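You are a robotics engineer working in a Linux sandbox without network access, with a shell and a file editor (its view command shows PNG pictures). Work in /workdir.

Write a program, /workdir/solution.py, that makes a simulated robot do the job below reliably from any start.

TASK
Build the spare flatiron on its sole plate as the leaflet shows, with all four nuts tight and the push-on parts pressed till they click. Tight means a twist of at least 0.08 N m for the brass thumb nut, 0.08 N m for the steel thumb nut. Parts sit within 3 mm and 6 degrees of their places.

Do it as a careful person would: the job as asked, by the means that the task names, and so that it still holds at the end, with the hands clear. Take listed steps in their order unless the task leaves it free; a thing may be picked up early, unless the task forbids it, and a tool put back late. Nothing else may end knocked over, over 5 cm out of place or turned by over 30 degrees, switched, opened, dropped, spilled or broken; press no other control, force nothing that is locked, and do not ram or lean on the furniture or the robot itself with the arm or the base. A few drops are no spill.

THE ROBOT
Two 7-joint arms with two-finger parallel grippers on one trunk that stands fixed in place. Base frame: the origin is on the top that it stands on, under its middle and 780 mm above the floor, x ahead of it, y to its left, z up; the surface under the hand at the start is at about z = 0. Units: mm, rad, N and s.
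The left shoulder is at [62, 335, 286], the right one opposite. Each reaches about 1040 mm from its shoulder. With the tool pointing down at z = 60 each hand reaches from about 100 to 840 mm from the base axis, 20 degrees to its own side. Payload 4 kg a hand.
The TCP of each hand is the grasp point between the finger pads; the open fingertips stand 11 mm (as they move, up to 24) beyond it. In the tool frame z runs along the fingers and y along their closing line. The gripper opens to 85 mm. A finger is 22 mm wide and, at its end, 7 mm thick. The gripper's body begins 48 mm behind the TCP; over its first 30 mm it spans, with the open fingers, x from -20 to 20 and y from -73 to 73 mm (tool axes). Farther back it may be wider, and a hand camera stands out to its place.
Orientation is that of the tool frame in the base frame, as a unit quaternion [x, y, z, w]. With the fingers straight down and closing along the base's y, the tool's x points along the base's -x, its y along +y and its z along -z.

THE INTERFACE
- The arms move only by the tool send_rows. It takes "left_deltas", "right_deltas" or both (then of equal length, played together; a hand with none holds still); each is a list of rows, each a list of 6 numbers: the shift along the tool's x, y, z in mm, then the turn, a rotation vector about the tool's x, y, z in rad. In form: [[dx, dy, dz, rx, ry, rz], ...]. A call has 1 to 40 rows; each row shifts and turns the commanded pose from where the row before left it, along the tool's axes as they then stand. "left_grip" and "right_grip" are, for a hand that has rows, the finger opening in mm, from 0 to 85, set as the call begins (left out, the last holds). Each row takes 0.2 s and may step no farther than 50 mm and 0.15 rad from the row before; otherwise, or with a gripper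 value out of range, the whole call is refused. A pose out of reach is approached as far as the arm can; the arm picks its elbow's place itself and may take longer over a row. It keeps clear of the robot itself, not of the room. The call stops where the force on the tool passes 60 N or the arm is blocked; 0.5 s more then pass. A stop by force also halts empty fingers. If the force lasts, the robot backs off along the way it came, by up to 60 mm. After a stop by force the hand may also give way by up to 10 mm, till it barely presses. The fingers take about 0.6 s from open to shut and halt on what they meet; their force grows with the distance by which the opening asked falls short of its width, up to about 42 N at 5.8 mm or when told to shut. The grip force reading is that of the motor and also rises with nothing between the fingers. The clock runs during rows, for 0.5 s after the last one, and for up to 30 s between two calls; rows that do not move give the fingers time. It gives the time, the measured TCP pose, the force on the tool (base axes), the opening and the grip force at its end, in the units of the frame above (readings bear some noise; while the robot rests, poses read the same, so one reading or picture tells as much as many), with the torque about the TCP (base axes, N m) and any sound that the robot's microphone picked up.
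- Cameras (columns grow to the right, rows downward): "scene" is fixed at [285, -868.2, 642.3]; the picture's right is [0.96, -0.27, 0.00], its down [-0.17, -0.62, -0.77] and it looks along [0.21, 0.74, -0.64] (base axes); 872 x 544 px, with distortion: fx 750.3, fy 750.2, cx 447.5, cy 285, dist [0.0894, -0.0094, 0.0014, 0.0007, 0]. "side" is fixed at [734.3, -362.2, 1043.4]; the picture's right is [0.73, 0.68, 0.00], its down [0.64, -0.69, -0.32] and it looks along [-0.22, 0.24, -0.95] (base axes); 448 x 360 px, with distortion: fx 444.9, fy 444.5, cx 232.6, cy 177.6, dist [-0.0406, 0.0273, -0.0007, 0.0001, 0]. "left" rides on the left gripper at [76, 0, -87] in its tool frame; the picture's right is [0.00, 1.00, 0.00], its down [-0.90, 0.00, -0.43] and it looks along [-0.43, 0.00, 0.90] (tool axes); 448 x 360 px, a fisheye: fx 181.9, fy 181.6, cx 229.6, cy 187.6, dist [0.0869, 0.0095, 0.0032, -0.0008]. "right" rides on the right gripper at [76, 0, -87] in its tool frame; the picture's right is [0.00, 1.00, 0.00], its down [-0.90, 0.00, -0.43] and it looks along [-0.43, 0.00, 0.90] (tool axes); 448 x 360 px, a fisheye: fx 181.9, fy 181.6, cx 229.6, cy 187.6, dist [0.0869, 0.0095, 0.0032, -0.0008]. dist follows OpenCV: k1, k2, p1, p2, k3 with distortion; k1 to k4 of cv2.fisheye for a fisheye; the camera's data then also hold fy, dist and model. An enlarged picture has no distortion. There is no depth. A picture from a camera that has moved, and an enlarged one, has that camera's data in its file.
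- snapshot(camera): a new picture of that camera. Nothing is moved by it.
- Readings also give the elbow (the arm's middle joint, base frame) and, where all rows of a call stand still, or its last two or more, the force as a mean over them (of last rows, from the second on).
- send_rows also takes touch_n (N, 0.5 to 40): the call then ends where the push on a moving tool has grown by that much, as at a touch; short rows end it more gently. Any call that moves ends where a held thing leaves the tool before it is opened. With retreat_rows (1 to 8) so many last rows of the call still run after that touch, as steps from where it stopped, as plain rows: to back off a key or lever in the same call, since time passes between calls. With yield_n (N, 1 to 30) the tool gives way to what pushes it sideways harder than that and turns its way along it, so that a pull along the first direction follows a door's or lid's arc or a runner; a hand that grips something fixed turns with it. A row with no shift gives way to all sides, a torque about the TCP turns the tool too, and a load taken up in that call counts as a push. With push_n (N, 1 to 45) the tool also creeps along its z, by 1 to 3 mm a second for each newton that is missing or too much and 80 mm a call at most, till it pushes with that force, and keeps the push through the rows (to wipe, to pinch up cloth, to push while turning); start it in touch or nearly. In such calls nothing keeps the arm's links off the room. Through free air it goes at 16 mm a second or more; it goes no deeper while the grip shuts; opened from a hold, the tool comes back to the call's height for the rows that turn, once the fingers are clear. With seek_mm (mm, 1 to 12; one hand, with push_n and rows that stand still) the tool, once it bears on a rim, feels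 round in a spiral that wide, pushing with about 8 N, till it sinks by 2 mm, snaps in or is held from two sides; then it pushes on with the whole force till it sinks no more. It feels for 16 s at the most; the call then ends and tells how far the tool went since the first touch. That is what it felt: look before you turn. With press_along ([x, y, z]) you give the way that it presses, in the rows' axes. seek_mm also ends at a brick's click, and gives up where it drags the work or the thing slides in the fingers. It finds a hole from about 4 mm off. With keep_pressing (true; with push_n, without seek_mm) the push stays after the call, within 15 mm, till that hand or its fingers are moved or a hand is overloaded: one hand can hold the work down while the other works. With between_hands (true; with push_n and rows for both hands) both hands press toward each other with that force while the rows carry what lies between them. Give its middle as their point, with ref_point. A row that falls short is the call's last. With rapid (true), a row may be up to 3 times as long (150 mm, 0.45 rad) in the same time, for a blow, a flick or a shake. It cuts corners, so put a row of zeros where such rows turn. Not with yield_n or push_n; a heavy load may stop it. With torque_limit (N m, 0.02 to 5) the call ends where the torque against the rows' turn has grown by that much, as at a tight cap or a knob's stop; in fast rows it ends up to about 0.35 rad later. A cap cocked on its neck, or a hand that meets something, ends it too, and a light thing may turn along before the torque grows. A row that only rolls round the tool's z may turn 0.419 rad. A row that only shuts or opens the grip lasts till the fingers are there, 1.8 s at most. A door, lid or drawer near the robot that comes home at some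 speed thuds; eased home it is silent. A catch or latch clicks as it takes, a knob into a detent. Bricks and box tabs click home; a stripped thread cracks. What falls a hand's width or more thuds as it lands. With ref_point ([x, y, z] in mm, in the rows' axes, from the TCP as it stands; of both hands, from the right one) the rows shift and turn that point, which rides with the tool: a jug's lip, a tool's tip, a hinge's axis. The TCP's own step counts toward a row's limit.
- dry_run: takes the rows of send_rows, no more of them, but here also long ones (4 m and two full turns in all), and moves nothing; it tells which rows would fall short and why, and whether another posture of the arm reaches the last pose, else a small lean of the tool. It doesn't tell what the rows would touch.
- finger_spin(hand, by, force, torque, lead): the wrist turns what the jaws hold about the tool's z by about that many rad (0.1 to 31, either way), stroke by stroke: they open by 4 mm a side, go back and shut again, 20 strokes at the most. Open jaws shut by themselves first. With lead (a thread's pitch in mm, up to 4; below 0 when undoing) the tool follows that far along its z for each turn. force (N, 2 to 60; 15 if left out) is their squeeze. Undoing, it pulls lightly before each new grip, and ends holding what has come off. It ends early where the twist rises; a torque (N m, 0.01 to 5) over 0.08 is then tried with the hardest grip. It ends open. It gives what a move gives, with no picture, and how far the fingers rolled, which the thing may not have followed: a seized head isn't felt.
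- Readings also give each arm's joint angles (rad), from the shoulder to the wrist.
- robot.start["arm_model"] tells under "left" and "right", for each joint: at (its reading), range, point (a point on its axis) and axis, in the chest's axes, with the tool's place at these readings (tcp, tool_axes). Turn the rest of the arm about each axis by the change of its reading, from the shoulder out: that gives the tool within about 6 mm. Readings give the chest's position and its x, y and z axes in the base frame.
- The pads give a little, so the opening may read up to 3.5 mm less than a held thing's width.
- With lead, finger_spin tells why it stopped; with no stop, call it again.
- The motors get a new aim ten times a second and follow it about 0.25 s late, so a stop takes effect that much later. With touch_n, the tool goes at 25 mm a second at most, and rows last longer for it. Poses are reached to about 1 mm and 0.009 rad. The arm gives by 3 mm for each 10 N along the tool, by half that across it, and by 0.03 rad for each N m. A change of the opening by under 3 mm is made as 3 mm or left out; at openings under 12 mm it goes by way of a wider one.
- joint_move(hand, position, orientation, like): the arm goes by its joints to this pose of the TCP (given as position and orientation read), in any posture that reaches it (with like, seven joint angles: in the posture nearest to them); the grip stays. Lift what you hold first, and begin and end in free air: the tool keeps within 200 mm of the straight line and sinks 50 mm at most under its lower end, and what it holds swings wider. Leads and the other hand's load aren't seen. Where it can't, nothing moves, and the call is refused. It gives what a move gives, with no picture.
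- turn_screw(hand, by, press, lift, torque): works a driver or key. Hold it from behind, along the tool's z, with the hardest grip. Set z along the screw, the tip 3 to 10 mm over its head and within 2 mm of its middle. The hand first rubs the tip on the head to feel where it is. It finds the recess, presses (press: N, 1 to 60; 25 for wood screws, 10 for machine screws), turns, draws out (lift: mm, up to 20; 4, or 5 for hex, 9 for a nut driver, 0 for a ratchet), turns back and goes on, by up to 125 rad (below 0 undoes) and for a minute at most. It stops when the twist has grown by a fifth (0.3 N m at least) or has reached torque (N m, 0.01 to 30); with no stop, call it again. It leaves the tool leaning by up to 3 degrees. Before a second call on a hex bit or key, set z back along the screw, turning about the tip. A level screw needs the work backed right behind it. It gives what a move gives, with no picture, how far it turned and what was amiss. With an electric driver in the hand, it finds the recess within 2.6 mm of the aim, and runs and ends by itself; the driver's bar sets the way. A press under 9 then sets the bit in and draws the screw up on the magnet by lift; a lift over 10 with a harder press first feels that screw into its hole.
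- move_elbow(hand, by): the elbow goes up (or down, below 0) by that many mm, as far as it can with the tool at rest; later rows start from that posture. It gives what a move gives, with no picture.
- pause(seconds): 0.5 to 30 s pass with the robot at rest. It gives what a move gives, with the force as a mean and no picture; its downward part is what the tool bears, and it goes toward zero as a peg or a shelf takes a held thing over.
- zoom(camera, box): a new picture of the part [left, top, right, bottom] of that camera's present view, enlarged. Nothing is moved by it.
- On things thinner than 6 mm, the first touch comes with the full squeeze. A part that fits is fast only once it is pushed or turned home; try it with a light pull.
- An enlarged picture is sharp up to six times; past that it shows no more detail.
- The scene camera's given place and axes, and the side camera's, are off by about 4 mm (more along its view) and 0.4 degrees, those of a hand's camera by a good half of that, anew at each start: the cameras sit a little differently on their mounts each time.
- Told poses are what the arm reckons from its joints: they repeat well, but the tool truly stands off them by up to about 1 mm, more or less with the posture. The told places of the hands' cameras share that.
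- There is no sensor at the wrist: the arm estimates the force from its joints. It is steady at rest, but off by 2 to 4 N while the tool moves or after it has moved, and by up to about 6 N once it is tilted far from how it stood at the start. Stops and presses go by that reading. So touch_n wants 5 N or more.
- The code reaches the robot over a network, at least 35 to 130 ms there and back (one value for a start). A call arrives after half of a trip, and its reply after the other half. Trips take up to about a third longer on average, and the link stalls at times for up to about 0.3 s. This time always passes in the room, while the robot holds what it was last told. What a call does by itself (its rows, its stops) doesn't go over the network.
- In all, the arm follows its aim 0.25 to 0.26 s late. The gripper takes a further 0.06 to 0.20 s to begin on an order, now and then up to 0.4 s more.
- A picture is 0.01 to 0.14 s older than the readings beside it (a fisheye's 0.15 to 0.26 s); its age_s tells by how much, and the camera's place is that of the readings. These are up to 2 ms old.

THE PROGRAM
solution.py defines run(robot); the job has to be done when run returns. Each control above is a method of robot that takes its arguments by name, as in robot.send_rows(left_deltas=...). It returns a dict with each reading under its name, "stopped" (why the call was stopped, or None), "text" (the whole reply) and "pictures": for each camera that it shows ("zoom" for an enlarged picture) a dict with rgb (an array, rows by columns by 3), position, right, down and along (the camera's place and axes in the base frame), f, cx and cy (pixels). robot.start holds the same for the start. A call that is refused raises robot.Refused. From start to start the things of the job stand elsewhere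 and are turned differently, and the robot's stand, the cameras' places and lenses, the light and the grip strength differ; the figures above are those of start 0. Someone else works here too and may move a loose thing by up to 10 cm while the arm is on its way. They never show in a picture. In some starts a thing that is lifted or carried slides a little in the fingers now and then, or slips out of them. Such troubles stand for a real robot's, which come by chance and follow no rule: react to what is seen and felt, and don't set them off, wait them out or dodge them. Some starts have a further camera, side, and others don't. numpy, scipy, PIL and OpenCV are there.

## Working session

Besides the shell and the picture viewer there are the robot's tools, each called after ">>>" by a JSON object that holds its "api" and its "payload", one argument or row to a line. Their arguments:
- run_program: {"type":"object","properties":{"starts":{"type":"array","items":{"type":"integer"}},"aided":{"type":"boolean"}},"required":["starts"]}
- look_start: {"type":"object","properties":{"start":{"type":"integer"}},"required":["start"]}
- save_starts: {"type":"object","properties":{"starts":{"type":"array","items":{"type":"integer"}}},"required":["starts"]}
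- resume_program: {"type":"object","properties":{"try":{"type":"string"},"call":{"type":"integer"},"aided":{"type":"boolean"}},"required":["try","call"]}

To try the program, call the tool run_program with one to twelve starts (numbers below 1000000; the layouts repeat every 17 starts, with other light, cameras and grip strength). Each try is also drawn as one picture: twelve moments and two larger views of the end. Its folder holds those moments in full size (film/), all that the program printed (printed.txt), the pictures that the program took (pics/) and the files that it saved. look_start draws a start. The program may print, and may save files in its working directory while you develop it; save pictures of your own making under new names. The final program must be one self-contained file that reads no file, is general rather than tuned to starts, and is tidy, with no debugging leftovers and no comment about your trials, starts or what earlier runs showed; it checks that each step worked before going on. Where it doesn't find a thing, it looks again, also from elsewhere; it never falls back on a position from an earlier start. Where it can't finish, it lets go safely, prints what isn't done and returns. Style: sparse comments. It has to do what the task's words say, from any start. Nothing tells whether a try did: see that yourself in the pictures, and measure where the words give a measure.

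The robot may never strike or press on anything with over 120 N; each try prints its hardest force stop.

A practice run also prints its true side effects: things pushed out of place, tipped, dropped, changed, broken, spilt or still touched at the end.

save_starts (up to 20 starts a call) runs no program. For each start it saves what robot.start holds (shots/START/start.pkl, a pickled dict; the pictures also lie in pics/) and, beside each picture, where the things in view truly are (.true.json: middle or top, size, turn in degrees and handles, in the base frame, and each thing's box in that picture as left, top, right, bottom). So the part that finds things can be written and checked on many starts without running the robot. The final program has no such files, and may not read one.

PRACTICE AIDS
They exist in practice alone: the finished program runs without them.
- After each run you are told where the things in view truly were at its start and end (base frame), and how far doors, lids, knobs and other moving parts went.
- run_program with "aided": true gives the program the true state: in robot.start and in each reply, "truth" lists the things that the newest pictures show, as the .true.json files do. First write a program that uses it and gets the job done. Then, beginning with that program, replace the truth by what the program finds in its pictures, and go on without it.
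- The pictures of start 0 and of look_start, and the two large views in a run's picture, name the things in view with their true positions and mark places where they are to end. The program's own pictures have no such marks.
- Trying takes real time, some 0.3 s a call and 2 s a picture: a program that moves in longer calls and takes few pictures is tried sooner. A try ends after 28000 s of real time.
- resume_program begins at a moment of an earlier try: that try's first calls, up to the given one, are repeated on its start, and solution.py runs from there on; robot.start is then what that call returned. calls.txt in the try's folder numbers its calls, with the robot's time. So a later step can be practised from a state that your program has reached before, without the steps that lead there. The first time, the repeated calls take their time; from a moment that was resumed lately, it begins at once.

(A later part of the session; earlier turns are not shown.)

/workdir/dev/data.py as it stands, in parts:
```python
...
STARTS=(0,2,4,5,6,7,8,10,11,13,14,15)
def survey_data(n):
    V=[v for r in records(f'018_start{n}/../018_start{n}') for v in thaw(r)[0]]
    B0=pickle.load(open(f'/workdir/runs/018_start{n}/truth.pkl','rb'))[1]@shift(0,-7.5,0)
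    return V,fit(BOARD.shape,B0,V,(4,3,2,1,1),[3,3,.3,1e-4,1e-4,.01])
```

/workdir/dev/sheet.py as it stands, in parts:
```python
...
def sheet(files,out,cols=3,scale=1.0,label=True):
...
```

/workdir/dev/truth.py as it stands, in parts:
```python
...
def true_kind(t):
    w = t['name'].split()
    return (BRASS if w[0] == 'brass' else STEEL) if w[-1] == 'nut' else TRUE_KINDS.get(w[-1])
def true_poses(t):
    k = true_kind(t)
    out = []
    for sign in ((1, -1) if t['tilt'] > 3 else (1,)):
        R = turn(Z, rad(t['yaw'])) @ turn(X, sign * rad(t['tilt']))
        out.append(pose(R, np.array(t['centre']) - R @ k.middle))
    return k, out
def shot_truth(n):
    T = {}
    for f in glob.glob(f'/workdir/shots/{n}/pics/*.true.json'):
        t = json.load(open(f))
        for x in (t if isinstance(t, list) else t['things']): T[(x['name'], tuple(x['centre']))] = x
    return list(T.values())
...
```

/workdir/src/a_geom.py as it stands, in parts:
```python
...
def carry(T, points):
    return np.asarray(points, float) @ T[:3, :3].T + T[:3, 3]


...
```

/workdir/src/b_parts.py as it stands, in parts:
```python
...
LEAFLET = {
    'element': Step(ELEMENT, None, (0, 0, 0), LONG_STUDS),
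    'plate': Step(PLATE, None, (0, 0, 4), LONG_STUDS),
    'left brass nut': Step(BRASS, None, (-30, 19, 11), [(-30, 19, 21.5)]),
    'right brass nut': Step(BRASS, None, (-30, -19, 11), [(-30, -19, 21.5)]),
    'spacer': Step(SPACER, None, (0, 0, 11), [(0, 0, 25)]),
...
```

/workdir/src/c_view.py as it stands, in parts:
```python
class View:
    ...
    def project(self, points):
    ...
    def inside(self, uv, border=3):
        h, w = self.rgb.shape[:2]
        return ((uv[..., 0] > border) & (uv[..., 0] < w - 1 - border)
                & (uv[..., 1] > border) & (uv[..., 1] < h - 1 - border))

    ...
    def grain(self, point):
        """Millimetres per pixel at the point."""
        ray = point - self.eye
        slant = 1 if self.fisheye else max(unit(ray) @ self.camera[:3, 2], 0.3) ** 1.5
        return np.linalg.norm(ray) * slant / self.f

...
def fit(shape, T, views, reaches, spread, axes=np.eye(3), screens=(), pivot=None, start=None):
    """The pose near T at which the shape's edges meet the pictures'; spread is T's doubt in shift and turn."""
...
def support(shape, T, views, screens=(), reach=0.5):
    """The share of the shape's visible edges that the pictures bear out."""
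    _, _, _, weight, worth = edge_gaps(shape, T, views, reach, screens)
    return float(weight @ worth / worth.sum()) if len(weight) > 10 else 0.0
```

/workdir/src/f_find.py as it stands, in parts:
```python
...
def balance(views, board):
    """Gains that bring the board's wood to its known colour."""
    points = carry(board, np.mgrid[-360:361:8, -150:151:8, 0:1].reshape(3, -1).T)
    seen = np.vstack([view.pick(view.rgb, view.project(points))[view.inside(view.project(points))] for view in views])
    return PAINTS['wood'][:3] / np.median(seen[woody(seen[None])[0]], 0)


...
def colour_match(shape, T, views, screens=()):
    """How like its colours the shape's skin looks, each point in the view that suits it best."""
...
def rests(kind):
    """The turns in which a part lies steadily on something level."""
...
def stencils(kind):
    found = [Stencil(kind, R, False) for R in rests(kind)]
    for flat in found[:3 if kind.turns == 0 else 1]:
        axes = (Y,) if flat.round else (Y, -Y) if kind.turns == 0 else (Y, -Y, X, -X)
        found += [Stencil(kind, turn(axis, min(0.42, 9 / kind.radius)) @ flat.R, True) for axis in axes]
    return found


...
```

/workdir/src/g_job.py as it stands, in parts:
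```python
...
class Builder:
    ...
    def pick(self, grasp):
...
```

```bash
cd /workdir && for f in build hooks lib data truth t_find t_plan v x1 x3 x4; do echo "### $f"; cat dev/$f.py; done; cat dev/base.py | head -60
```

```text
### build
"""build.py MAIN [state file]: solution.py = src + dev hooks + dev/MAIN.py ;  build.py final"""
import sys,glob,base64,re,os
src=''.join(open(f).read() for f in sorted(glob.glob('/workdir/src/[a-y]_*.py')))
if sys.argv[1]=='final':
    out=''.join(l for l in (src+open('/workdir/src/z_run.py').read()).splitlines(True) if not l.rstrip().endswith('#dev'))
else:
    out=src+'\n\n'+open('/workdir/dev/hooks.py').read()+open('/workdir/dev/truth.py').read()
    out+=open('/workdir/src/z_run.py' if sys.argv[1]=='dev' else f'/workdir/dev/{sys.argv[1]}.py').read()
    if len(sys.argv)>2:
        out+=f"\nSTATE={base64.b64encode(open(sys.argv[2],'rb').read())!r}\nSTATE_CALL={int(sys.argv[3] if len(sys.argv)>3 else os.path.basename(sys.argv[2]).split('_')[1])}\n"
compile(out,'solution.py','exec'); open('/workdir/solution.py','w').write(out); print(len(out.splitlines()),'lines')
### hooks
import pickle, time, json, glob, io, base64, traceback
np.set_printoptions(suppress=True, linewidth=220, precision=2)
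DEV = dict(calls=0, t=0.0, t0=time.time(), views=0, log=open('log.txt', 'a'), truth={})
def say(*a):
    print(f"[{DEV['calls']} {DEV['t']:.0f}s]", *[np.round(x, 2) if isinstance(x, (np.ndarray, float, np.floating)) else x for x in a], file=DEV['log'], flush=True)
def trace(name, args, reply):
    DEV['calls'] += 1
    DEV['t'] = reply.get('time_s', DEV['t'])
    for t in reply.get('truth') or []: DEV['truth'].setdefault(t['name'], []).append((DEV['calls'], t['centre'], t['yaw'], t['tilt']))
    short = {k: (f'{len(v)} rows' if 'deltas' in k else v) for k, v in args.items()}
    known = ('left_', 'right_', 'chest', 'time_s', 'text', 'pictures', 'truth', 'stopped')
    extra = {k: v for k, v in reply.items() if not k.startswith(known) and 'joints allow' not in k and 'of its own' not in k}
    side = args.get('hand') or args.get('camera') or ('left' if 'left_deltas' in args else 'right')
    with open('trace.txt', 'a') as f:
        print(DEV['calls'], f"{DEV['t']:.1f} real {time.time() - DEV['t0']:.0f} cpu {time.process_time():.0f}", name, short, '->', reply.get('stopped'),
              *[reply.get(f'{side}_{k}') for k in ('position', 'contact_force', 'width', 'joint angles', 'elbow')], extra, file=f)
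    if name in ('finger_spin',) or 'push_n' in args or reply.get('stopped') or 'sound' in reply['text'] or any(w in reply['text'] for w in ('click', 'leant', 'out of reach', 'heard', 'thud')):
        say('   reply', name, short, '|', (reply.get('stopped') or '')[:90], '|', ' ; '.join(l for l in reply['text'].split('\n') if not l.startswith(known) and 'joints allow' not in l))
class Keep(pickle.Pickler):
    def persistent_id(self, o):
        return self.table.get(id(o))
def dev_table(robot):
    g, t = globals(), {'robot': robot}
    for n, o in list(g.items()):
        if isinstance(o, type) and o.__module__ == Kind.__module__: t[n] = o
        if isinstance(o, Kind):
            t[n] = o; t[n + '.shape'] = o.shape
            for i, h in enumerate(o.holds): t[f'{n}.{i}'] = h
    return t
def dump(o, robot=None):
    b = io.BytesIO(); p = Keep(b); p.table = {id(v): k for k, v in dev_table(robot).items() if v is not None}; p.dump(o)
    return b.getvalue()
def load(f, robot=None):
    t = dev_table(robot); u = pickle.Unpickler(f); u.persistent_load = lambda k: t[k]
    return u.load()
def show(tag, views, bodies, screens=()):
    names = {id(o): n for n, o in globals().items() if isinstance(o, Kind)}
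    shapes = {id(o.shape): n for n, o in globals().items() if isinstance(o, Kind)}
    def scr(L): return [(shapes.get(id(s), 'fingers'), T, m) for s, T, m in L]
    rec = dict(tag=tag, call=DEV['calls'], bodies=[(names[id(b.kind)], T) for b, T in bodies if id(b.kind) in names], screens=scr(screens), views=[
        dict(png=cv2.imencode('.png', v.rgb)[1], f=v.f, fy=v.fy, cx=v.cx, cy=v.cy, dist=v.dist, model='fisheye' if v.fisheye else '', camera=v.camera, tool=getattr(v, 'tool', None),
             width=getattr(v, 'width', 85), side=getattr(v, 'side', ''), screens=scr(v.screens)) for v in views])
    with open('views.pkl', 'ab') as f: pickle.dump(rec, f)
    say(f"   views #{DEV['views']} {tag}"); DEV['views'] += 1
def checkpoint(tag, builder):
    now, builder.rig.now = builder.rig.now, {k: v for k, v in builder.rig.now.items() if k != 'pictures'}
    open(f"state_{DEV['calls']:04d}_{tag.replace(' ', '_')}.pkl", 'wb').write(dump(builder, builder.rig.robot))
    builder.rig.now = now
    say('=====', tag, f"real {time.time() - DEV['t0']:.0f} cpu {time.process_time():.0f}")
def resumed(robot):
    if not globals().get('STATE'): return None
    b = load(io.BytesIO(base64.b64decode(STATE)), robot); DEV['calls'] = STATE_CALL
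    b.rig.now = {**b.rig.now, **robot.start}
    for arm in b.rig.arms: arm.follow()
    return b
### lib
import sys,pickle,glob,time,json
import numpy as np
def say(*a): print(*[np.round(x,2) if isinstance(x,(np.ndarray,float,np.floating)) else x for x in a])
def trace(*a): pass
def show(*a,**k): pass
for f in sorted(glob.glob('/workdir/src/[a-y]_*.py')): exec(compile(open(f).read(),f,'exec'))
sys.path.insert(0,'/workdir/dev')
from sheet import sheet
np.set_printoptions(suppress=True,linewidth=200,precision=2)
class Fake:
    Refused=KeyError
    def __init__(s,n): s.start=pickle.load(open(f'/workdir/shots/{n}/start.pkl','rb'))
### data
exec(open('/workdir/dev/v.py').read()); exec(open('/workdir/dev/truth.py').read())
STARTS=(0,2,4,5,6,7,8,10,11,13,14,15)
def survey_data(n):
    V=[v for r in records(f'018_start{n}/../018_start{n}') for v in thaw(r)[0]]
    B0=pickle.load(open(f'/workdir/runs/018_start{n}/truth.pkl','rb'))[1]@shift(0,-7.5,0)
    return V,fit(BOARD.shape,B0,V,(4,3,2,1,1),[3,3,.3,1e-4,1e-4,.01])
### truth
TRUE_KINDS = {'element': ELEMENT, 'plate': PLATE, 'spacer': SPACER, 'thermostat': THERMOSTAT, 'block': BLOCK, 'cover': COVER,
              'deck': DECK, 'spindle': SPINDLE, 'fuse': FUSE, 'knob': KNOB, 'handle': HANDLE, 'bulb': BULB}
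def true_kind(t):
    w = t['name'].split()
    return (BRASS if w[0] == 'brass' else STEEL) if w[-1] == 'nut' else TRUE_KINDS.get(w[-1])
def true_poses(t):
    k = true_kind(t)
    out = []
    for sign in ((1, -1) if t['tilt'] > 3 else (1,)):
        R = turn(Z, rad(t['yaw'])) @ turn(X, sign * rad(t['tilt']))
        out.append(pose(R, np.array(t['centre']) - R @ k.middle))
    return k, out
def shot_truth(n):
    T = {}
    for f in glob.glob(f'/workdir/shots/{n}/pics/*.true.json'):
        t = json.load(open(f))
        for x in (t if isinstance(t, list) else t['things']): T[(x['name'], tuple(x['centre']))] = x
    return list(T.values())
def true_world(rig, things):
    el = [t for t in things if 'element' in t['name']][0]
    o = np.array(el['centre']) - [244, -152, 18]; o[2] = 0
    I = pose(turn(Z, rad(45)), np.array([477, -25, 16]) + o)
    world = World(rig.arms, I @ inv(SOLE_PLACE))
    sole, jig = Body(SOLE, I), Body(JIG, world.board.pose)
    world.bodies = [sole, jig]
    for t in things:
        k, Ts = true_poses(t)
        if 3 < t['tilt'] < 60:
            p = carry(inv(world.board.pose), t['centre']); a = int(np.argmax(np.abs(p[:2]) - BOARD_HALF))
            out = world.board.pose[:3, a] * np.sign(p[a]); R = turn(np.cross(Z, out), rad(t['tilt'])) @ turn(Z, rad(t['yaw']))
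            Ts = [pose(R, np.array(t['centre']) - R @ k.middle)]
        b = Body(k, Ts[-1]); b.guesses = Ts; world.bodies.append(b)
    if things and [t for t in things if t['centre'] == [749, -26, 22]]:
        R = swing(Z, turn(Z, rad(-2.2)) @ [8.9, 26, 0]); world.bodies.append(Body(CAP, pose(R, (790.1, 144.9, 18.5))))
        R = swing(Z, [34.4, -12, 0]); world.bodies.append(Body(SLEEVE, pose(R, (791.5, 98.6, 17))))
        h = [b for b in world.bodies if b.kind is HANDLE][0]; h.pose = h.guesses[0]
    B = Builder(rig, world, sole); B.fixed.append(jig)
    return B
### t_find
exec(open('/workdir/dev/data.py').read())
ALL=[s.kind for s in LEAFLET.values()]
res={}
for n in map(int,sys.argv[1:]):
    V,B=survey_data(n); g=balance(V,B)
    for v in V: v.gains=g
    t=time.time(); search.options=[]; tr=shot_truth(n)
    known=[Body(JIG,B),Body(SOLE,B@SOLE_PLACE)]
    F=search(V,Body(BOARD,B),known,ALL,REGION,False); line=''
    for k in dict.fromkeys(ALL):
        tk=[x for x in tr if true_kind(x) is k]; tc=np.array([x['centre'] for x in tk]).reshape(-1,3)
        mine=[b for b in F if b.kind is k]; line+=' '+k.name.split()[-1][:4]
        for b in mine:
            d=np.linalg.norm(tc-b.middle,axis=1) if len(tc) else None
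            line+=f' {b.score*100:.0f}'+('' if d is None else f'!FAR{d.min():.0f}' if d.min()>3 else f'!T{np.degrees(b.tilt):.0f}/{tk[d.argmin()]["tilt"]}' if abs(np.degrees(b.tilt)-tk[d.argmin()]['tilt'])>7 else '')
        if len(mine)<ALL.count(k): line+=' !MISSING'
        r=[s for s,b in search.options if b.kind is k and all(np.linalg.norm(b.middle-m.middle)>k.radius for m in mine)]
        line+=f'({max(r+[0])*100:.0f})'
    print(n,f'{time.time()-t:.0f}s',line,flush=True)
    pickle.dump([(k,b.pose) for b in F for k,o in globals().items() if o is b.kind and k.isupper()],open(f'/tmp/found{n}.pkl','wb'))
### t_plan
exec(open('/workdir/dev/lib.py').read()); exec(open('/workdir/dev/truth.py').read())
for n in map(int,sys.argv[1:]):
    rig=Rig(Fake(n)); B=true_world(rig,shot_truth(n)); print('layout',n)
    for name,step in LEAFLET.items():
        bs=[b for b in B.world.bodies if b.kind is step.kind and b not in B.fixed]
        if not bs: continue
        body=bs[0]; line=f'  {name:16s}'
        for k in range(4):
            t=time.time(); g,direct=B.plan(step,body); dt=time.time()-t
            if g is None: line+=' NO GRASP'; break
            G=g.goal@g.inner
            line+=f" | {'seat' if direct else 'move'} {g.arm.side[0]} w{g.hold.width:.0f} m{g.merit:.1f} tilt {np.degrees(angle(g.pose[:3,2],-Z)):.0f}->{np.degrees(angle(G[:3,2],-Z)):.0f} x@{np.degrees(heading(G[:3,0]))-45:.0f} z@{np.degrees(heading(G[:3,2]))-45:.0f} sink {g.sink:.1f} {dt:.1f}s"
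            B.active=g.arm; g.arm.aim=G
            if direct: break
            body.pose=resting(body.kind,g.goal[:3,:3],np.r_[carry(g.goal,body.kind.middle)[:2],9])
        body.pose=B.seat_of(step); B.built[name]=body; B.fixed.append(body)
        print(line)
### v
"""v.py RUN cols scale "records" [n]: draws logged views with the fitted outlines -> pics/s.png (n: no outlines)"""
exec(open('/workdir/dev/lib.py').read())
def records(run):
    out=[]
    with open(sorted(glob.glob(f'/workdir/runs/{run}*/views.pkl'))[0],'rb') as f:
        while True:
            try: out.append(pickle.load(f))
            except EOFError: return out
def thaw(r):
    def scr(L,w=85): return [(finger_screen(round(w)) if n=='fingers' else globals()[n].shape,T,m) for n,T,m in L]
    vs=[]
    for d in r['views']:
        v=View(dict(d,rgb=cv2.imdecode(d['png'],1)),d['camera'],scr(d['screens'],d['width'])); v.tool,v.width,v.side=d['tool'],d['width'],d['side']; vs.append(v)
    return vs,[(globals()[n],T) for n,T in r['bodies']],scr([s for s in r['screens'] if s[0]!='fingers'])
def draw(v,bodies,screens=(),label='',most=260,colour=(0,255,0)):
    im=v.rgb[...,::-1].copy()
    for k,T in bodies:
        for u in v.project(visible_edges(k.shape,T,v,[s for s in screens if s[0] is not k.shape or not np.allclose(s[1],T,atol=3)],most)[0]): cv2.circle(im,tuple(np.round(u*16).astype(int)),12,colour,-1,cv2.LINE_AA,4)
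    cv2.putText(im,label,(3,16),0,0.55,(255,255,0),1); return im
if __name__=='__main__' and sys.argv[0].endswith('/v.py'):
    R=records(sys.argv[1]); ims=[]
    sel=sys.argv[4]
    for i in (eval(sel) if sel[0] in '[r' and sel[1] not in 'ie' else [i for i,r in enumerate(R) if sel in r['tag']]):
        vs,b,s=thaw(R[i]); ims+=[draw(v,b if len(sys.argv)<6 else [],s,f"{i} {R[i]['tag']}") for v in vs]
    sheet(ims,'/workdir/pics/s.png',int(sys.argv[2]),float(sys.argv[3])); print(len(ims))
### x1
def twist_test(B, arm, width):
    if DEV.get('twisted') == width: return
    DEV['twisted'] = width
    arm.move(grip=width + 8, still=3); arm.roll(arm.aim, -0.9, 0.3, width + 8); arm.grip(0)
    for sign in (1,):
        out = []
        for k in range(14 if sign > 0 else 2):
            arm.move(arm.aim @ pose(turn(Z, 0.06)), still=0)
            out.append((arm.reading('wrist_torque')[2], arm.width))
        say('twist', sign, np.array(out).T)
def run(robot):
    B = resumed(robot)
    if B is None:
        rig = Rig(robot)
        B = true_world(rig, robot.start['truth'])
        for arm in rig.arms: arm.calibrate()
    for name in list(LEAFLET):
        if name in B.built or not [b for b in B.world.bodies if b.kind is LEAFLET[name].kind and b not in B.fixed]: continue
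        checkpoint(name, B)
        try: B.build(name)
        except Exception:
            say(traceback.format_exc()); print(traceback.format_exc()[-300:]); break
    checkpoint('end', B)
### x3
def run(robot):
    rig = Rig(robot)
    B = true_world(rig, robot.start['truth'])
    for arm in rig.arms: arm.calibrate()
    for x in (-330, -110, 110, 330):
        for y in (70, -110) if x in (-330, 110) else (-110, 70):
            t = DEV['t']
            views = B.stereo(carry(B.world.board.pose, (x, y, 0)), 125, 235)
            say(x, y, B.active.side, [v.eye - carry(B.world.board.pose, (x, y, 0)) for v in views], DEV['t'] - t)
            show(f'tile {x} {y}', views, [])
    pickle.dump((DEV['truth'], B.world.board.pose), open('truth.pkl', 'wb'))
### x4
def run(robot):
    B = resumed(robot)
    W = B.world
    if STATE_CALL == 752:
        W.board = Body(BOARD, pose(turn(Z, rad(45)), (477, -25, 16)) @ inv(SOLE_PLACE))
        [b for b in W.bodies if b.kind is JIG][0].pose = W.board.pose
        for x, y in ((-255, 70), (-300, -110), (115, -110), (255, 0), (0, 35)):
            show(f'tile {x} {y}', B.stereo(carry(W.board.pose, (x, y, 0)), 100, 200), [])
    for name in list(LEAFLET):
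        if name in B.built: continue
        checkpoint(name, B)
        try: B.build(name)
        except Exception:
            say(traceback.format_exc()); print(traceback.format_exc()[-300:]); break
    checkpoint('end', B)
    show('end', B.stereo(carry(B.sole.pose, (0, 0, 100)), 100, 150), [])
import numpy as np, cv2, time, pickle
from scipy.spatial.transform import Rotation as Rot

def pose(R, p):
    T = np.eye(4); T[:3,:3] = R; T[:3,3] = p
    return T
def rv(v): return Rot.from_rotvec(v).as_matrix()
def down(yaw):
    c, s = np.cos(yaw), np.sin(yaw)
    return np.array([[c, s, 0], [s, -c, 0], [0, 0, -1.]])
class B:
    def __init__(s, robot):
        s.robot = robot; s.r = robot.start; s.log = []
    def T(s, h):
        return pose(Rot.from_quat(s.r[h+'_orientation']).as_matrix(), s.r[h+'_position'])
    def call(s, name, **k):
        t = time.time()
        r = getattr(s.robot, name)(**k)
        if 'left_position' in r: s.r = r
        s.dt = time.time() - t
        return r
    def rows(s, A, Bt, step=40, ang=0.14):
        w = Rot.from_matrix(A[:3,:3].T @ Bt[:3,:3]).as_rotvec()
        d = Bt[:3,3] - A[:3,3]
        n = max(1, int(np.ceil(max(np.linalg.norm(d)/step, np.linalg.norm(w)/ang))))
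        return [list((A[:3,:3] @ rv(w*i/n)).T @ d / n) + list(w/n) for i in range(n)]
    def go(s, h, T, step=40, grip=None, **k):
        rows = s.rows(s.T(h), T, step)
        if grip is not None: k[h+'_grip'] = grip
        r = s.call('send_rows', **{h+'_deltas': [[float(x) for x in q] for q in rows]}, **k)
        E = np.linalg.inv(T) @ s.T(h)
        if r['stopped'] or [k for k in r if 'reach' in k]: print('go', h, len(rows), 'err', (s.T(h)[:3,3]-T[:3,3]).round(2), Rot.from_matrix(E[:3,:3]).as_rotvec().round(4), 'F', r[h+'_contact_force'], 'w', r[h+'_width'], 'q', r[h+'_joint angles'], 't', r['time_s'], 'real', round(s.dt,2), r['stopped'], [k for k in r if 'reach' in k])
        return r
    def zoom(s, h, box):
        r = s.call('zoom', camera=h, box=box)
        p = r['pictures']['zoom']
        print('zoom', box, p['rgb'].shape, p['f'], p['cx'], p['cy'], p['along'], 'real', round(s.dt,2), [t['name'] for t in r.get('truth', [])])
        s.log.append(dict(h=h, T=s.T(h), pic=p, truth=r.get('truth'), width=s.r[h+'_width']))
        return p
    def cam(s, h):
        p = s.robot.start['pictures'][h]
        T0 = pose(Rot.from_quat(s.robot.start[h+'_orientation']).as_matrix(), s.robot.start[h+'_position'])
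        C0 = pose(np.array([p['right'], p['down'], p['along']]).T, p['position'])
        return s.T(h) @ np.linalg.inv(T0) @ C0
    def look(s, h, P, half, tag=None):
        p = s.robot.start['pictures'][h]; C = s.cam(h)
        q = C[:3,:3].T @ (np.array(P, float) - C[:3,3]); d = np.linalg.norm(q)
        th = np.arctan2(np.hypot(q[0], q[1]), q[2]); k = p['dist']
        rd = th*(1+k[0]*th**2+k[1]*th**4+k[2]*th**6+k[3]*th**8)/max(np.hypot(q[0], q[1]),1e-9)
        u, v = p['cx']+p['f']*rd*q[0], p['cy']+p['fy']*rd*q[1]
        r = max(half/d*p['f'], 16)
        box = [int(max(0,u-r)), int(max(0,v-r)), int(min(448,u+r)), int(min(360,v+r))]
        try: r = s.call('zoom', camera=h, box=box)
        except s.robot.Refused as e:
            print('refused', box, e); return
        s.log.append(dict(h=h, T=s.T(h), pic=r['pictures']['zoom'], tag=tag, box=box, width=s.r[h+'_width'], q=s.r[h+'_joint angles']))
    def save(s, name='log.pkl'):
        pickle.dump(s.log, open(name, 'wb'))
```

View /workdir/start0/pics/000_scene.png

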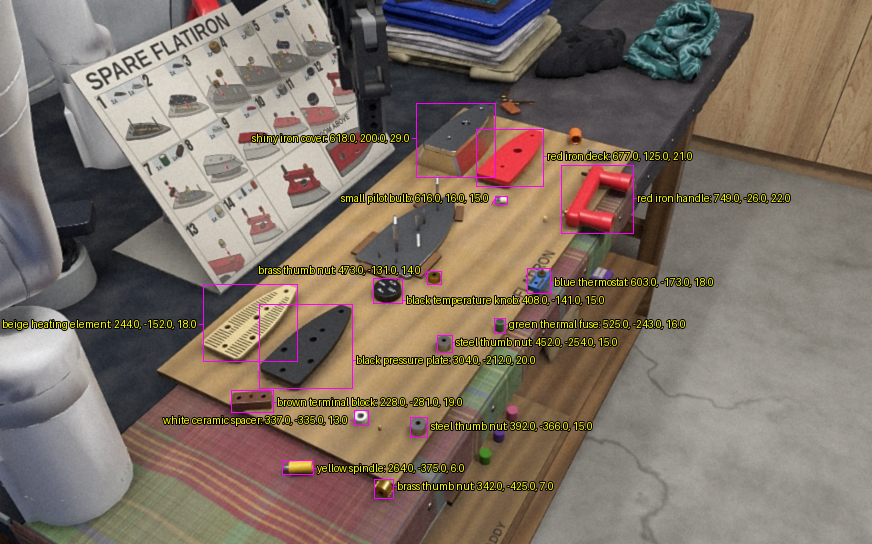

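```bash
cd /workdir && export OMP_NUM_THREADS=1 OPENBLAS_NUM_THREADS=1; cat dev/sheet.py; cat > dev/crop.py <<'EOF'
"""crop.py word cols scale starts...: crops of the survey tiles round the true parts"""
exec(open('/workdir/dev/data.py').read())
ims=[]
for n in map(int,sys.argv[4:]):
    V,B=survey_data(n)
    for t in shot_truth(n):
        if sys.argv[1] not in t['name']: continue
        k=true_kind(t); c=np.array(t['centre'],float); m=0
        for v in sorted(V,key=lambda v:np.abs(v.project(c)-224).max())[:2]:
            u=v.project(c); h=(k.radius+8)/v.grain(c)
            M=np.array([[100/h,0,100-u[0]*100/h],[0,100/h,100-u[1]*100/h]])
            im=cv2.warpAffine(v.rgb[...,::-1],M,(200,200),flags=cv2.INTER_CUBIC); cv2.putText(im,f"{n} t{t['tilt']}",(3,14),0,0.5,(255,255,0),1); ims.append(im)
sheet(ims,'/workdir/pics/s.png',int(sys.argv[2]),float(sys.argv[3]))
EOF
rm -f pics/s.png; python3 dev/crop.py bulb 8 0.75 0 2 4 5 6 7 8 10 11 13 14 15 && cp pics/s.png pics/s1.png && python3 dev/crop.py cover 6 1.0 0 2 4 5 6 7
```

```text
import sys,cv2,numpy as np
def sheet(files,out,cols=3,scale=1.0,label=True):
    ims=[cv2.imread(f) if isinstance(f,str) else f for f in files]
    ims=[cv2.resize(i,None,fx=scale,fy=scale,interpolation=cv2.INTER_AREA if scale<1 else cv2.INTER_CUBIC) for i in ims]
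    h=max(i.shape[0] for i in ims);w=max(i.shape[1] for i in ims)
    rows=(len(ims)+cols-1)//cols
    W=np.zeros((h*rows,w*cols,3),np.uint8)
    for k,i in enumerate(ims):
        y,x=(k//cols)*h,(k%cols)*w
        W[y:y+i.shape[0],x:x+i.shape[1]]=i
        if label and isinstance(files[k],str): cv2.putText(W,files[k].split('/')[-1][:-4],(x+3,y+13),0,0.45,(255,255,0),1)
    cv2.imwrite(out,W)
if __name__=='__main__':
    sheet(sys.argv[4:],sys.argv[1],int(sys.argv[2]),float(sys.argv[3]))
```

View /workdir/pics/s1.png

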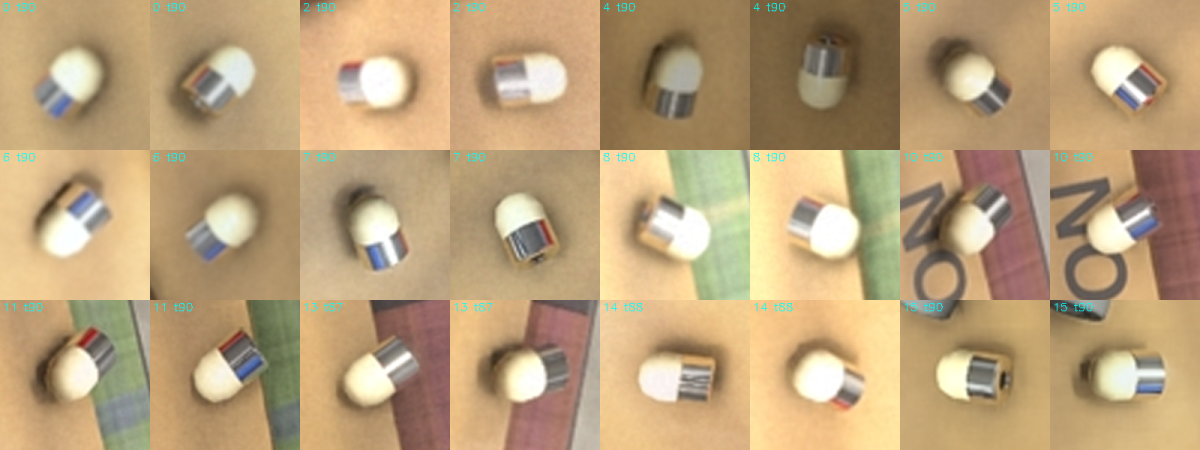

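View /workdir/pics/s.png

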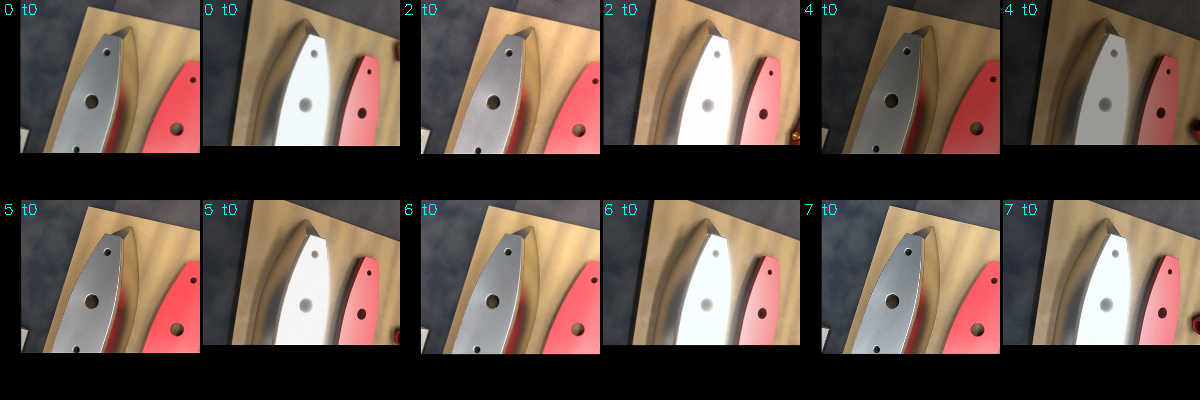

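```bash
cd /workdir && export OMP_NUM_THREADS=1 OPENBLAS_NUM_THREADS=1; cat > /tmp/a.py <<'EOF'
exec(open('/workdir/dev/data.py').read())
for k in dict.fromkeys(s.kind for s in LEAFLET.values()):
    print(k.name,[R[2].round(2) for R in rests(k)],[(s.colour,round(s.height)) for s in stencils(k) if not s.leaning])
cols=[]
for n in STARTS:
    V,B=survey_data(n); g=balance(V,B)
    for t in shot_truth(n):
        if 'bulb' not in t['name']: continue
        k,Ts=true_poses(t); c=np.array(t['centre'],float)
        near=[v for v in V if v.inside(v.project(c),10)]
        for v in near: v.gains=g
        fs=[fit(k.shape,T,near,(3,3,2,1.5,1,1),[3,3,2,.2,.2,.2]) for T in Ts]
        T=max(fs,key=lambda T:colour_match(k.shape,T,near))
        p=carry(T,(0,0,11))+[0,0,5.5]
        print(n,support(k.shape,T,near).__round__(2),colour_match(k.shape,T,near).__round__(2),[(v.pick(v.rgb,v.project(p[None]))[0]*g).round(2) for v in near][:2])
EOF
python3 /tmp/a.py
```

```text
heating element [array([0., 0., 1.]), array([-0.,  0., -1.])] [(np.str_('beige'), 4), (np.str_('beige'), 4)]
pressure plate [array([0., 0., 1.]), array([-0.,  0., -1.]), array([-0.08,  1.  , -0.  ]), array([-0.08, -1.  , -0.  ])] [(np.str_('black'), 7), (np.str_('black'), 7), (np.str_('black'), 52), (np.str_('black'), 52)]
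brass nut [array([-0.,  0., -1.]), array([0., 0., 1.]), array([-1.,  0.,  0.])] [(np.str_('brass'), 10), (np.str_('brass'), 10), (np.str_('brass'), 16)]
spacer [array([-0.,  0., -1.]), array([0., 0., 1.]), array([-1.,  0.,  0.])] [(np.str_('white'), 8), (np.str_('white'), 8), (np.str_('white'), 14)]
thermostat [array([0., 0., 1.]), array([ 0.  ,  0.79, -0.61]), array([-0.  , -0.79, -0.61]), array([-0.36,  0.  , -0.93]), array([0., 1., 0.]), array([ 0., -1.,  0.])] [(np.str_('brass'), 11), (np.str_('blue'), 12), (np.str_('blue'), 12), (np.str_('blue'), 11), (np.str_('blue'), 18), (np.str_('blue'), 18)]
spindle [array([-1.,  0.,  0.]), array([0., 0., 1.]), array([-0.,  0., -1.])] [(np.str_('yellow'), 12), (np.str_('yellow'), 23), (np.str_('yellow'), 30)]
terminal block [array([0., 0., 1.]), array([1., 0., 0.]), array([-1.,  0.,  0.]), array([ 0.7 ,  0.  , -0.71]), array([-0.7 ,  0.  , -0.71]), array([-0.  ,  0.32, -0.95]), array([ 0.  , -0.32, -0.95]), array([0., 1., 0.]), array([ 0., -1.,  0.])] [(np.str_('brown'), 12), (np.str_('brown'), 16), (np.str_('brown'), 16), (np.str_('brown'), 14), (np.str_('brown'), 14), (np.str_('brown'), 22), (np.str_('brown'), 15), (np.str_('brown'), 42), (np.str_('brown'), 42)]
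fuse [array([-0.,  0., -1.]), array([-1.,  0.,  0.]), array([0., 0., 1.])] [(np.str_('green'), 14), (np.str_('green'), 12), (np.str_('metal'), 14)]
cover [array([-0.,  0., -1.]), array([0., 0., 1.]), array([-0.06,  0.93, -0.36]), array([-0.06, -0.93, -0.36]), array([ 1. ,  0. , -0.1])] [(np.str_('metal'), 40), (np.str_('metal'), 40), (np.str_('metal'), 66), (np.str_('metal'), 66), (np.str_('metal'), 180)]
deck [array([0., 0., 1.]), array([-0.,  0., -1.]), array([-0.06,  1.  , -0.  ]), array([-0.06, -1.  , -0.  ])] [(np.str_('red'), 9), (np.str_('red'), 9), (np.str_('red'), 56), (np.str_('red'), 56)]
steel nut [array([-0.,  0., -1.]), array([0., 0., 1.]), array([-1.,  0.,  0.])] [(np.str_('metal'), 12), (np.str_('metal'), 12), (np.str_('metal'), 17)]
knob [array([0., 0., 1.]), array([-0.,  0., -1.]), array([-1.,  0.,  0.])] [(np.str_('black'), 12), (np.str_('black'), 12), (np.str_('black'), 31)]
handle [array([ 0.  ,  1.  , -0.02]), array([ 0.  , -1.  , -0.02]), array([-0.02,  0.  , -1.  ]), array([0., 0., 1.])] [(np.str_('red'), 24), (np.str_('red'), 24), (np.str_('red'), 31), (np.str_('red'), 64)]
bulb [array([-1.  ,  0.  , -0.01]), array([0., 0., 1.]), array([-0.,  0., -1.])] [(np.str_('metal'), 12), (np.str_('white'), 17), (np.str_('metal'), 17)]
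cord sleeve [array([-1.  ,  0.  , -0.09]), array([0., 0., 1.]), array([-0.,  0., -1.])] [(np.str_('grey'), 14), (np.str_('grey'), 38), (np.str_('grey'), 38)]
lamp cap [array([-1.,  0.,  0.]), array([0., 0., 1.]), array([-0.,  0., -1.])] [(np.str_('orange'), 19), (np.str_('orange'), 24), (np.str_('orange'), 24)]
0 0.52 0.54 [array([1.01, 0.99, 0.95]), array([0.94, 0.91, 0.82])]
2 0.47 0.53 [array([0.63, 0.61, 0.61]), array([0.74, 0.72, 0.71])]
4 0.27 0.42 [array([1.1 , 1.1 , 1.16]), array([1.15, 1.13, 1.14])]
5 0.23 0.45 [array([1.04, 1.  , 0.85]), array([0.8 , 0.7 , 0.55])]
6 0.2 0.46 [array([0.85, 0.73, 0.59]), array([0.95, 0.94, 0.85])]
7 0.23 0.48 [array([1.  , 0.95, 0.8 ]), array([1.02, 0.96, 0.82])]
8 0.61 0.7 [array([0.84, 0.82, 0.83]), array([0.84, 0.82, 0.83])]
10 0.3 0.45 [array([0.62, 0.44, 0.45]), array([0.59, 0.56, 0.61])]
11 0.24 0.42 [array([0.64, 0.63, 0.53]), array([1.03, 1.02, 0.95])]
13 0.56 0.53 [array([1.07, 1.07, 1.02]), array([1.07, 1.06, 1.12])]
14 0.42 0.55 [array([0.55, 0.53, 0.52]), array([0.52, 0.49, 0.48])]
15 0.48 0.43 [array([1.04, 1.01, 1.02]), array([0.97, 0.97, 1.03])]
```

```bash
cd /workdir && cat runs/015_start0/log.txt runs/016_start0/log.txt runs/017_start0/log.txt | grep -E "measure|held|pins |touch|seated|nut \[|grip |top " | grep -v views | cut -c1-150 | sed 's/  */ /g' | head -150
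```

```text
[29 31s] measure heating element [0.4 0.08 0.11] [ 0.12 0.2 -0.01] [0.94]
[32 36s] grip 56.0 41.5 [ 0.1 -0.5 0.8] [0.25 0.15 0.04]
[39 42s] pins [ 0.55 0.19 -0.07] [0. 0. 0.01] 0.86
[42 44s] held [0.07 0.04 0.12] [-0.2 -0.11 -0.11] 0.86 56.0
[42 44s] held [0.07 0. 0.15] [-0.57 -0.14 -0.1 ] 0.87 56.0
[44 49s] reply send_rows {'left_deltas': '17 rows', 'touch_n': 6} | stopped in row 17 (left hand): the force on the tool changed by as much as was 
[44 49s] touch [ 0.29 -0.66 -0.12] [ 1. -0.7 0.7]
[48 52s] seated [ 0.07 -0.83 0.25] [0.11 0.07 0.25] 0.94
[55 56s] measure pressure plate [ 0.72 0.03 -0.88] [0.13 0.07 0.04] [0.92]
[58 60s] grip 56.0 41.4 [ 0.1 -1.4 1.1] [-0.41 0.15 -0.64]
[65 66s] pins [-0.26 -0.16 0.05] [ 0. 0. -0.02] 0.85
[68 69s] held [-0.08 0.03 0.08] [-0.03 -0.14 -0.18] 0.85 56.0
[68 69s] held [-0.09 0.02 0.1 ] [-0.11 -0.15 -0.19] 0.85 56.0
[70 74s] reply send_rows {'left_deltas': '16 rows', 'touch_n': 6} | stopped in row 16 (left hand): the force on the tool changed by as much as was 
[70 74s] touch [-0.27 -0.18 -0.74] [ 0.8 -0.6 -0.8]
[74 76s] seated [-0.42 -0.05 -0.41] [0.27 0.27 0.12] 0.88
[83 95s] measure brass nut [-0.04 0.35 -0.03] [-0.89 0.38 -2.3 ] [0.76]
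[86 99s] grip 16.0 42.1 [-0.8 1.4 -1.6] [-0.13 0.46 0.15]
[91 109s] pins [-0.17 0.07 -0.41] [-0. -0. 0.] 0.74
[93 111s] held [ 0.04 0.02 -0.07] [ 0.01 -0.17 -0. ] 0.9 16.0
[93 111s] held [ 0.27 0.02 -0.4 ] [ 0.13 -0.18 -0.25] 0.9 16.0
[95 113s] reply send_rows {'right_deltas': '5 rows', 'touch_n': 6} | stopped in row 4 (right hand): the force on the tool changed by as much as was
[95 113s] touch [ 0.28 -0.21 5.56] [ 0.4 1.5 -0.3]
[98 116s] seated [0.18 0.02 5.06] [ 0.07 -0.09 0.21] 0.79
[107 124s] nut [ 0.37 -0.27 5.1 ] 0.77 False
[179 297s] nut [ 1.63 -1.93 4.7 ] 0.25 False
[147 220s] nut [0.63 0.3 2.32] 0.81 inf
[199 316s] nut [0.74 0.53 0.18] 0.78 -1.0
[205 326s] measure brass nut [ 0.01 -0.03 0.15] [ 131.92 -121.68 0.03] [0.56 0.52]
[211 337s] measure brass nut [ 0.31 0.44 -0.02] [-0.15 0.13 -0.63] [0.82]
[214 341s] grip 14.8 41.4 [1.6 1.1 1.4] [0.51 0.32 0.3 ]
[221 354s] held [0.23 0.03 0.14] [ 0.08 -0.29 -0.05] 0.94 14.8
[221 354s] held [-0.26 -0.04 0.78] [ 0.67 -0.63 -0.56] 0.96 14.8
[222 356s] reply send_rows {'right_deltas': '6 rows', 'touch_n': 6} | stopped in row 6 (right hand): the force on the tool changed by as much as wa
[229 364s] measure brass nut [ 0.07 0.44 -0.04] [-0.15 0.05 -0.71] [0.82]
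[232 368s] grip 16.0 41.6 [-0.7 -0.1 -1.4] [-0.4 0.15 0.43]
[237 376s] pins [0.15 0.49 0.01] [ 0. 0. -0.] 0.79
[239 378s] held [ 0.22 0.01 -0.11] [-0.01 -0.34 -0. ] 0.81 15.7
[239 378s] held [ 0.7 0.03 -0.77] [-0.11 -0.24 -0.05] 0.82 15.7
[241 380s] reply send_rows {'right_deltas': '5 rows', 'touch_n': 6} | stopped in row 5 (right hand): the force on the tool changed by as much as wa
[241 380s] touch [ 0.17 -0.1 5.58] [-0.2 1.7 -0.4]
[244 383s] seated [ 0.38 -0.09 5.77] [ 0.18 -0.26 0.04] 0.72
[253 396s] nut [ 0.11 -0.23 5.48] 0.79 inf
[305 529s] nut [-0.19 -0.62 0.21] 0.79 -1.0
[311 538s] measure spacer [-0.81 -0.22 0.09] [-0.93 0.07 0.71] [0.84]
[314 542s] grip 14.3 41.5 [ 0.5 1.1 -0.2] [-0.34 0.21 0.1 ]
[319 549s] pins [ 0.46 -0.45 0.66] [ 0. 0. -0.] 0.71
[321 550s] held [ 0.12 -0.02 -0.04] [-0.01 -1.31 -0. ] 0.77 14.3
[321 550s] held [ 0.2 -0.01 -0.23] [ 0.11 -2.83 -0.18] 0.8 14.3
[323 554s] reply send_rows {'right_deltas': '6 rows', 'touch_n': 6} | stopped in row 6 (right hand): the force on the tool changed by as much as wa
[323 554s] touch [-0.08 -0.07 -0.19] [ 0. -0.1 0.9]
[326 556s] seated [ 0.34 -0.11 -0.42] [-0.21 1.17 0.02] 0.85
[331 560s] measure thermostat [-0.54 -0.33 -0.18] [ 0. 0.39 -0.09] [0.86]
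[334 564s] grip 17.9 41.8 [ 1.1 -0.4 0.1] [ 0.32 -0.14 -0.25]
[339 573s] pins [ 0.08 -0.19 0.07] [-0. -0. -0.59] 0.65
[341 574s] held [ 0.39 -0. 0.12] [ 0.01 -0.19 0.1 ] 0.84 17.9
[341 574s] held [ 0.39 -0.01 0.14] [ 0.08 -0.2 0.13] 0.84 17.9
[343 577s] reply send_rows {'right_deltas': '4 rows', 'touch_n': 6} | stopped in row 4 (right hand): the force on the tool changed by as much as wa
[343 577s] touch [ 0.42 0.28 -0.52] [ 1.3 -0.1 0.7]
[348 583s] held [-0.4 0.04 -0.43] [-0.01 -0.93 -0.02] 0.43 17.9
[348 583s] held [ 2.49 0.03 -3.23] [ 0.16 -2.59 -0.07] 0.51 17.9
[331 560s] measure thermostat [-0.37 -0.19 0.21] [-0.3 -0.12 -0.15] [0.88]
[334 564s] grip 17.9 41.8 [0.6 0. 1.2] [-0.25 -0.09 -0.46]
[339 573s] pins [-0.27 0.22 -0.57] [ 0. 0. -0.14] 0.75
[341 574s] held [0.21 0.01 0.21] [-0. -0.02 0.1 ] 0.83 17.9
[341 574s] held [-0.04 0.01 0.56] [-0. -0.23 0.13] 0.84 17.9
[343 577s] reply send_rows {'right_deltas': '4 rows', 'touch_n': 6} | stopped in row 4 (right hand): the force on the tool changed by as much as wa
[343 577s] touch [-0.22 0.55 0.45] [ 1.3 -0.2 0.6]
[346 580s] seated [0.06 0.73 1.46] [-0.53 0.97 0.25] 0.55
[352 600s] measure spindle [ 0.12 0.55 -0.74] [ 0.06 0.3 -0.06] [0.28 0.6 ]
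[355 604s] grip 11.5 41.4 [ 1.6 -0.1 1.1] [0.43 0.22 0.08]
[359 615s] held [-0.11 0.03 -0.08] [-0. -0.69 0.02] 0.64 11.5
[359 615s] held [-2.99 -0.06 3.06] [ 0.2 -4.5 -0.24] 0.69 11.5
[368 625s] measure spindle [ 2.33 -0.59 -0.33] [ 0.11 -0.03 0.08] [0.72]
[371 629s] grip 11.5 41.3 [1.2 1.1 1.1] [0.19 0.2 0.36]
[377 641s] pins [ 1.22 0.45 -0.07] [-0. 0. -0.] 0.69
[379 642s] held [-0.09 -0.02 0.01] [0.01 0.9 0.05] 0.6 11.5
[379 642s] held [ 1.9 -0.05 -2.58] [0.13 3.52 0.39] 0.66 11.5
[381 645s] reply send_rows {'right_deltas': '4 rows', 'touch_n': 6} | stopped in row 4 (right hand): the force on the tool changed by as much as wa
[381 645s] touch [-0.31 -0.15 -0.29] [ 2.9 -1.8 2.3]
[393 666s] reply send_rows {'right_deltas': '5 rows', 'touch_n': 6} | stopped in row 5 (right hand): the force on the tool changed by as much as wa
[393 666s] top [ 0.64 -0.25 -0.08]
[402 681s] seated [-0.88 -0.51 -1.1 ] [-0.32 0.09 -0.06] 0.87
[411 696s] measure terminal block [-0.45 -0.14 -0.84] [ 0.9 0.22 -0.19] [0.7]
[414 700s] grip 42.0 41.9 [-1.5 -0.6 0.3] [-0.6 -0.43 -0.38]
[419 706s] pins [-0.88 0.15 0.28] [ 0. 0. -0.47] 0.74
[421 708s] held [-0.47 0.06 -0.15] [-0.03 -0.26 0.01] 0.83 42.0
[421 708s] held [-0.46 0.2 -0.18] [-0.92 -0.36 -0.59] 0.83 42.0
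[423 711s] reply send_rows {'left_deltas': '5 rows', 'touch_n': 6} | stopped in row 5 (left hand): the force on the tool changed by as much as was 
[423 711s] touch [ 0.26 0.24 -0.19] [-0.2 -0.3 2. ]
[433 724s] reply send_rows {'left_deltas': '5 rows', 'touch_n': 6} | stopped in row 5 (left hand): the force on the tool changed by as much as was 
[433 724s] top [ 0.22 -0.41 0.38]
[442 739s] seated [ 0.56 -0.51 -0.43] [-0.24 -0.32 -0.01] 0.86
[451 758s] measure fuse [ 0.35 0.76 -0.39] [ 0.2 -0.07 0.03] [0.79]
[454 762s] grip 12.0 41.8 [0.3 0. 1. ] [ 0.42 -0.41 0.33]
[459 770s] pins [-1.35 -0.52 0.56] [0. 0. 0.] 0.81
[461 772s] held [-0.21 -0.01 0. ] [-0.01 -0.99 -0. ] 0.76 12.0
[461 772s] held [-0.87 -0.02 0.96] [-0.19 -1.31 -0.02] 0.75 12.0
[463 774s] reply send_rows {'right_deltas': '4 rows', 'touch_n': 6} | stopped in row 4 (right hand): the force on the tool changed by as much as wa
[463 774s] touch [-0.44 0.31 4.99] [ 0.5 0.2 -0.2]
[473 787s] reply send_rows {'right_deltas': '5 rows', 'touch_n': 6} | stopped in row 5 (right hand): the force on the tool changed by as much as wa
[473 787s] top [0.21 0.01 0.37]
[482 801s] seated [ 0.27 -0.29 -1.19] [-0.14 0.64 0.12] 0.84
[492 817s] measure cover [-0.16 0.5 -1.06] [-0.01 0.63 -0.07] [0.63]
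[495 821s] grip 58.0 41.1 [-1.2 -0.9 0.9] [-0.03 0.28 0.34]
[502 827s] pins [ 1.6 0.52 -0.35] [0. 0. 0.42] 0.87
[505 829s] held [-0.32 -0.14 0.09] [-0.75 -0.55 -0.02] 0.7 58.0
[505 829s] held [-0.3 -0.2 -0.02] [-0.99 -0.41 -0.05] 0.7 58.0
[507 834s] touch [ 0.47 -1.29 -1.25] [-1.2 -0.1 4.1]
[511 838s] seated [-0.22 -1.5 -1.03] [-0.91 0.84 -0.2 ] 0.69
[518 843s] measure deck [ 0.21 0.32 -0.78] [-0.95 -0.66 -0.03] [0.85]
[521 847s] grip 58.0 41.4 [-1.4 -0.5 -0.2] [-0.04 0.13 -0.07]
[528 853s] pins [ 0.32 -0.23 -0.29] [0. 0. 0.06] 0.76
[531 855s] held [-0.07 0.07 0.3 ] [-0.04 0.04 0.23] 0.85 58.0
[531 855s] held [-0.1 0.01 0.35] [-0.79 -0.02 0.28] 0.86 58.0
[533 858s] touch [ 0.83 -0.7 -0.56] [-1.5 0.2 4.7]
[537 861s] seated [ 0.5 -0.42 -0.76] [ 0.15 0.16 -0.1 ] 0.92
[545 874s] measure steel nut [ 0.13 0.51 -0.08] [ 0.25 -0.41 -0.1 ] [0.75]
[548 879s] grip 16.0 41.4 [0.2 0.4 2.1] [-0.02 0.43 -0.13]
[553 885s] pins [-0.36 0.1 -0.12] [-0. -0. -0.] 0.73
[555 887s] held [ 0.36 0.01 -0.02] [ 0.03 -0.09 -0. ] 0.82 16.0
[555 887s] held [ 0.93 -0.03 -0.74] [ 0.69 0.36 -0.13] 0.83 16.0
[557 889s] reply send_rows {'right_deltas': '5 rows', 'touch_n': 6} | stopped in row 4 (right hand): the force on the tool changed by as much as wa
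[557 889s] touch [-0.18 -0.16 5.35] [-0.5 1.6 2.7]
[560 892s] seated [-0.11 -0.04 5.59] [ 0.79 0.04 -0.21] 0.76
[569 905s] nut [-0.14 -0.13 4.88] 0.77 inf
[641 1068s] nut [-0.31 -0.12 0.73] 0.79 -1.0
[646 1073s] measure steel nut [-0.29 0.19 0.12] [ 0.18 -0.83 0.41] [0.77]
[649 1078s] grip 16.0 42.2 [-0.9 1.9 -0.6] [ 0.15 0.23 -0.02]
[654 1084s] pins [-0.89 0.46 0.17] [ 0. 0. -0.] 0.74
[656 1086s] held [ 0.12 0.01 -0.11] [-0.01 -0.05 0. ] 0.86 16.0
[656 1086s] held [ 0.62 0.03 -0.79] [-0.04 0.21 -0.13] 0.87 16.0
[658 1088s] reply send_rows {'right_deltas': '5 rows', 'touch_n': 6} | stopped in row 4 (right hand): the force on the tool changed by as much as w
[658 1088s] touch [0.16 0.14 5.28] [-0.5 0.4 2.3]
[661 1090s] seated [0.34 0.02 5.85] [ 0.2 -0.24 -0.17] 0.76
[670 1102s] nut [ 0.21 -0.56 4.39] 0.72 inf
[716 1224s] nut [-0.51 -0.78 0.85] 0.78 -1.0
[721 1228s] measure knob [-0.17 -0.21 -1.24] [-1.12 -0.11 2.23] [0.8]
[724 1233s] grip 35.6 41.6 [-0.7 0.4 0.3] [ 0.21 0.37 -0.04]
[729 1238s] pins [ 1.58 -0.51 -0.46] [-0. -0. -0.] 0.72
[731 1240s] held [ 0.1 0.06 -0.32] [-0.05 -0.93 0. ] 0.75 35.6
[731 1240s] held [ 0.68 0.05 -1.09] [-0.02 -0.31 -0.64] 0.79 35.6
[733 1243s] reply send_rows {'right_deltas': '4 rows', 'touch_n': 6} | stopped in row 4 (right hand): the force on the tool changed by as much as w
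[733 1243s] touch [ 0.24 -0.66 0.23] [-0.2 -0.2 1.4]
[743 1256s] reply send_rows {'right_deltas': '5 rows', 'touch_n': 6} | stopped in row 4 (right hand): the force on the tool changed by as much as w
[743 1256s] top [-0.64 0.2 0.59]
[752 1271s] seated [ 0.17 -0.14 -1.01] [1.31 1.08 0.31] 0.73
[759 1276s] measure handle [-0.16 -0.17 -0.79] [-0.15 -0.14 -0.15] [0.51 0.17]
[762 1281s] grip 26.9 42.1 [-0.5 0.9 0. ] [-0.46 0.57 0.59]
[766 1287s] held [-1.09 -0.09 -0.15] [-0.01 -0.51 0.01] 0.64 26.9
```

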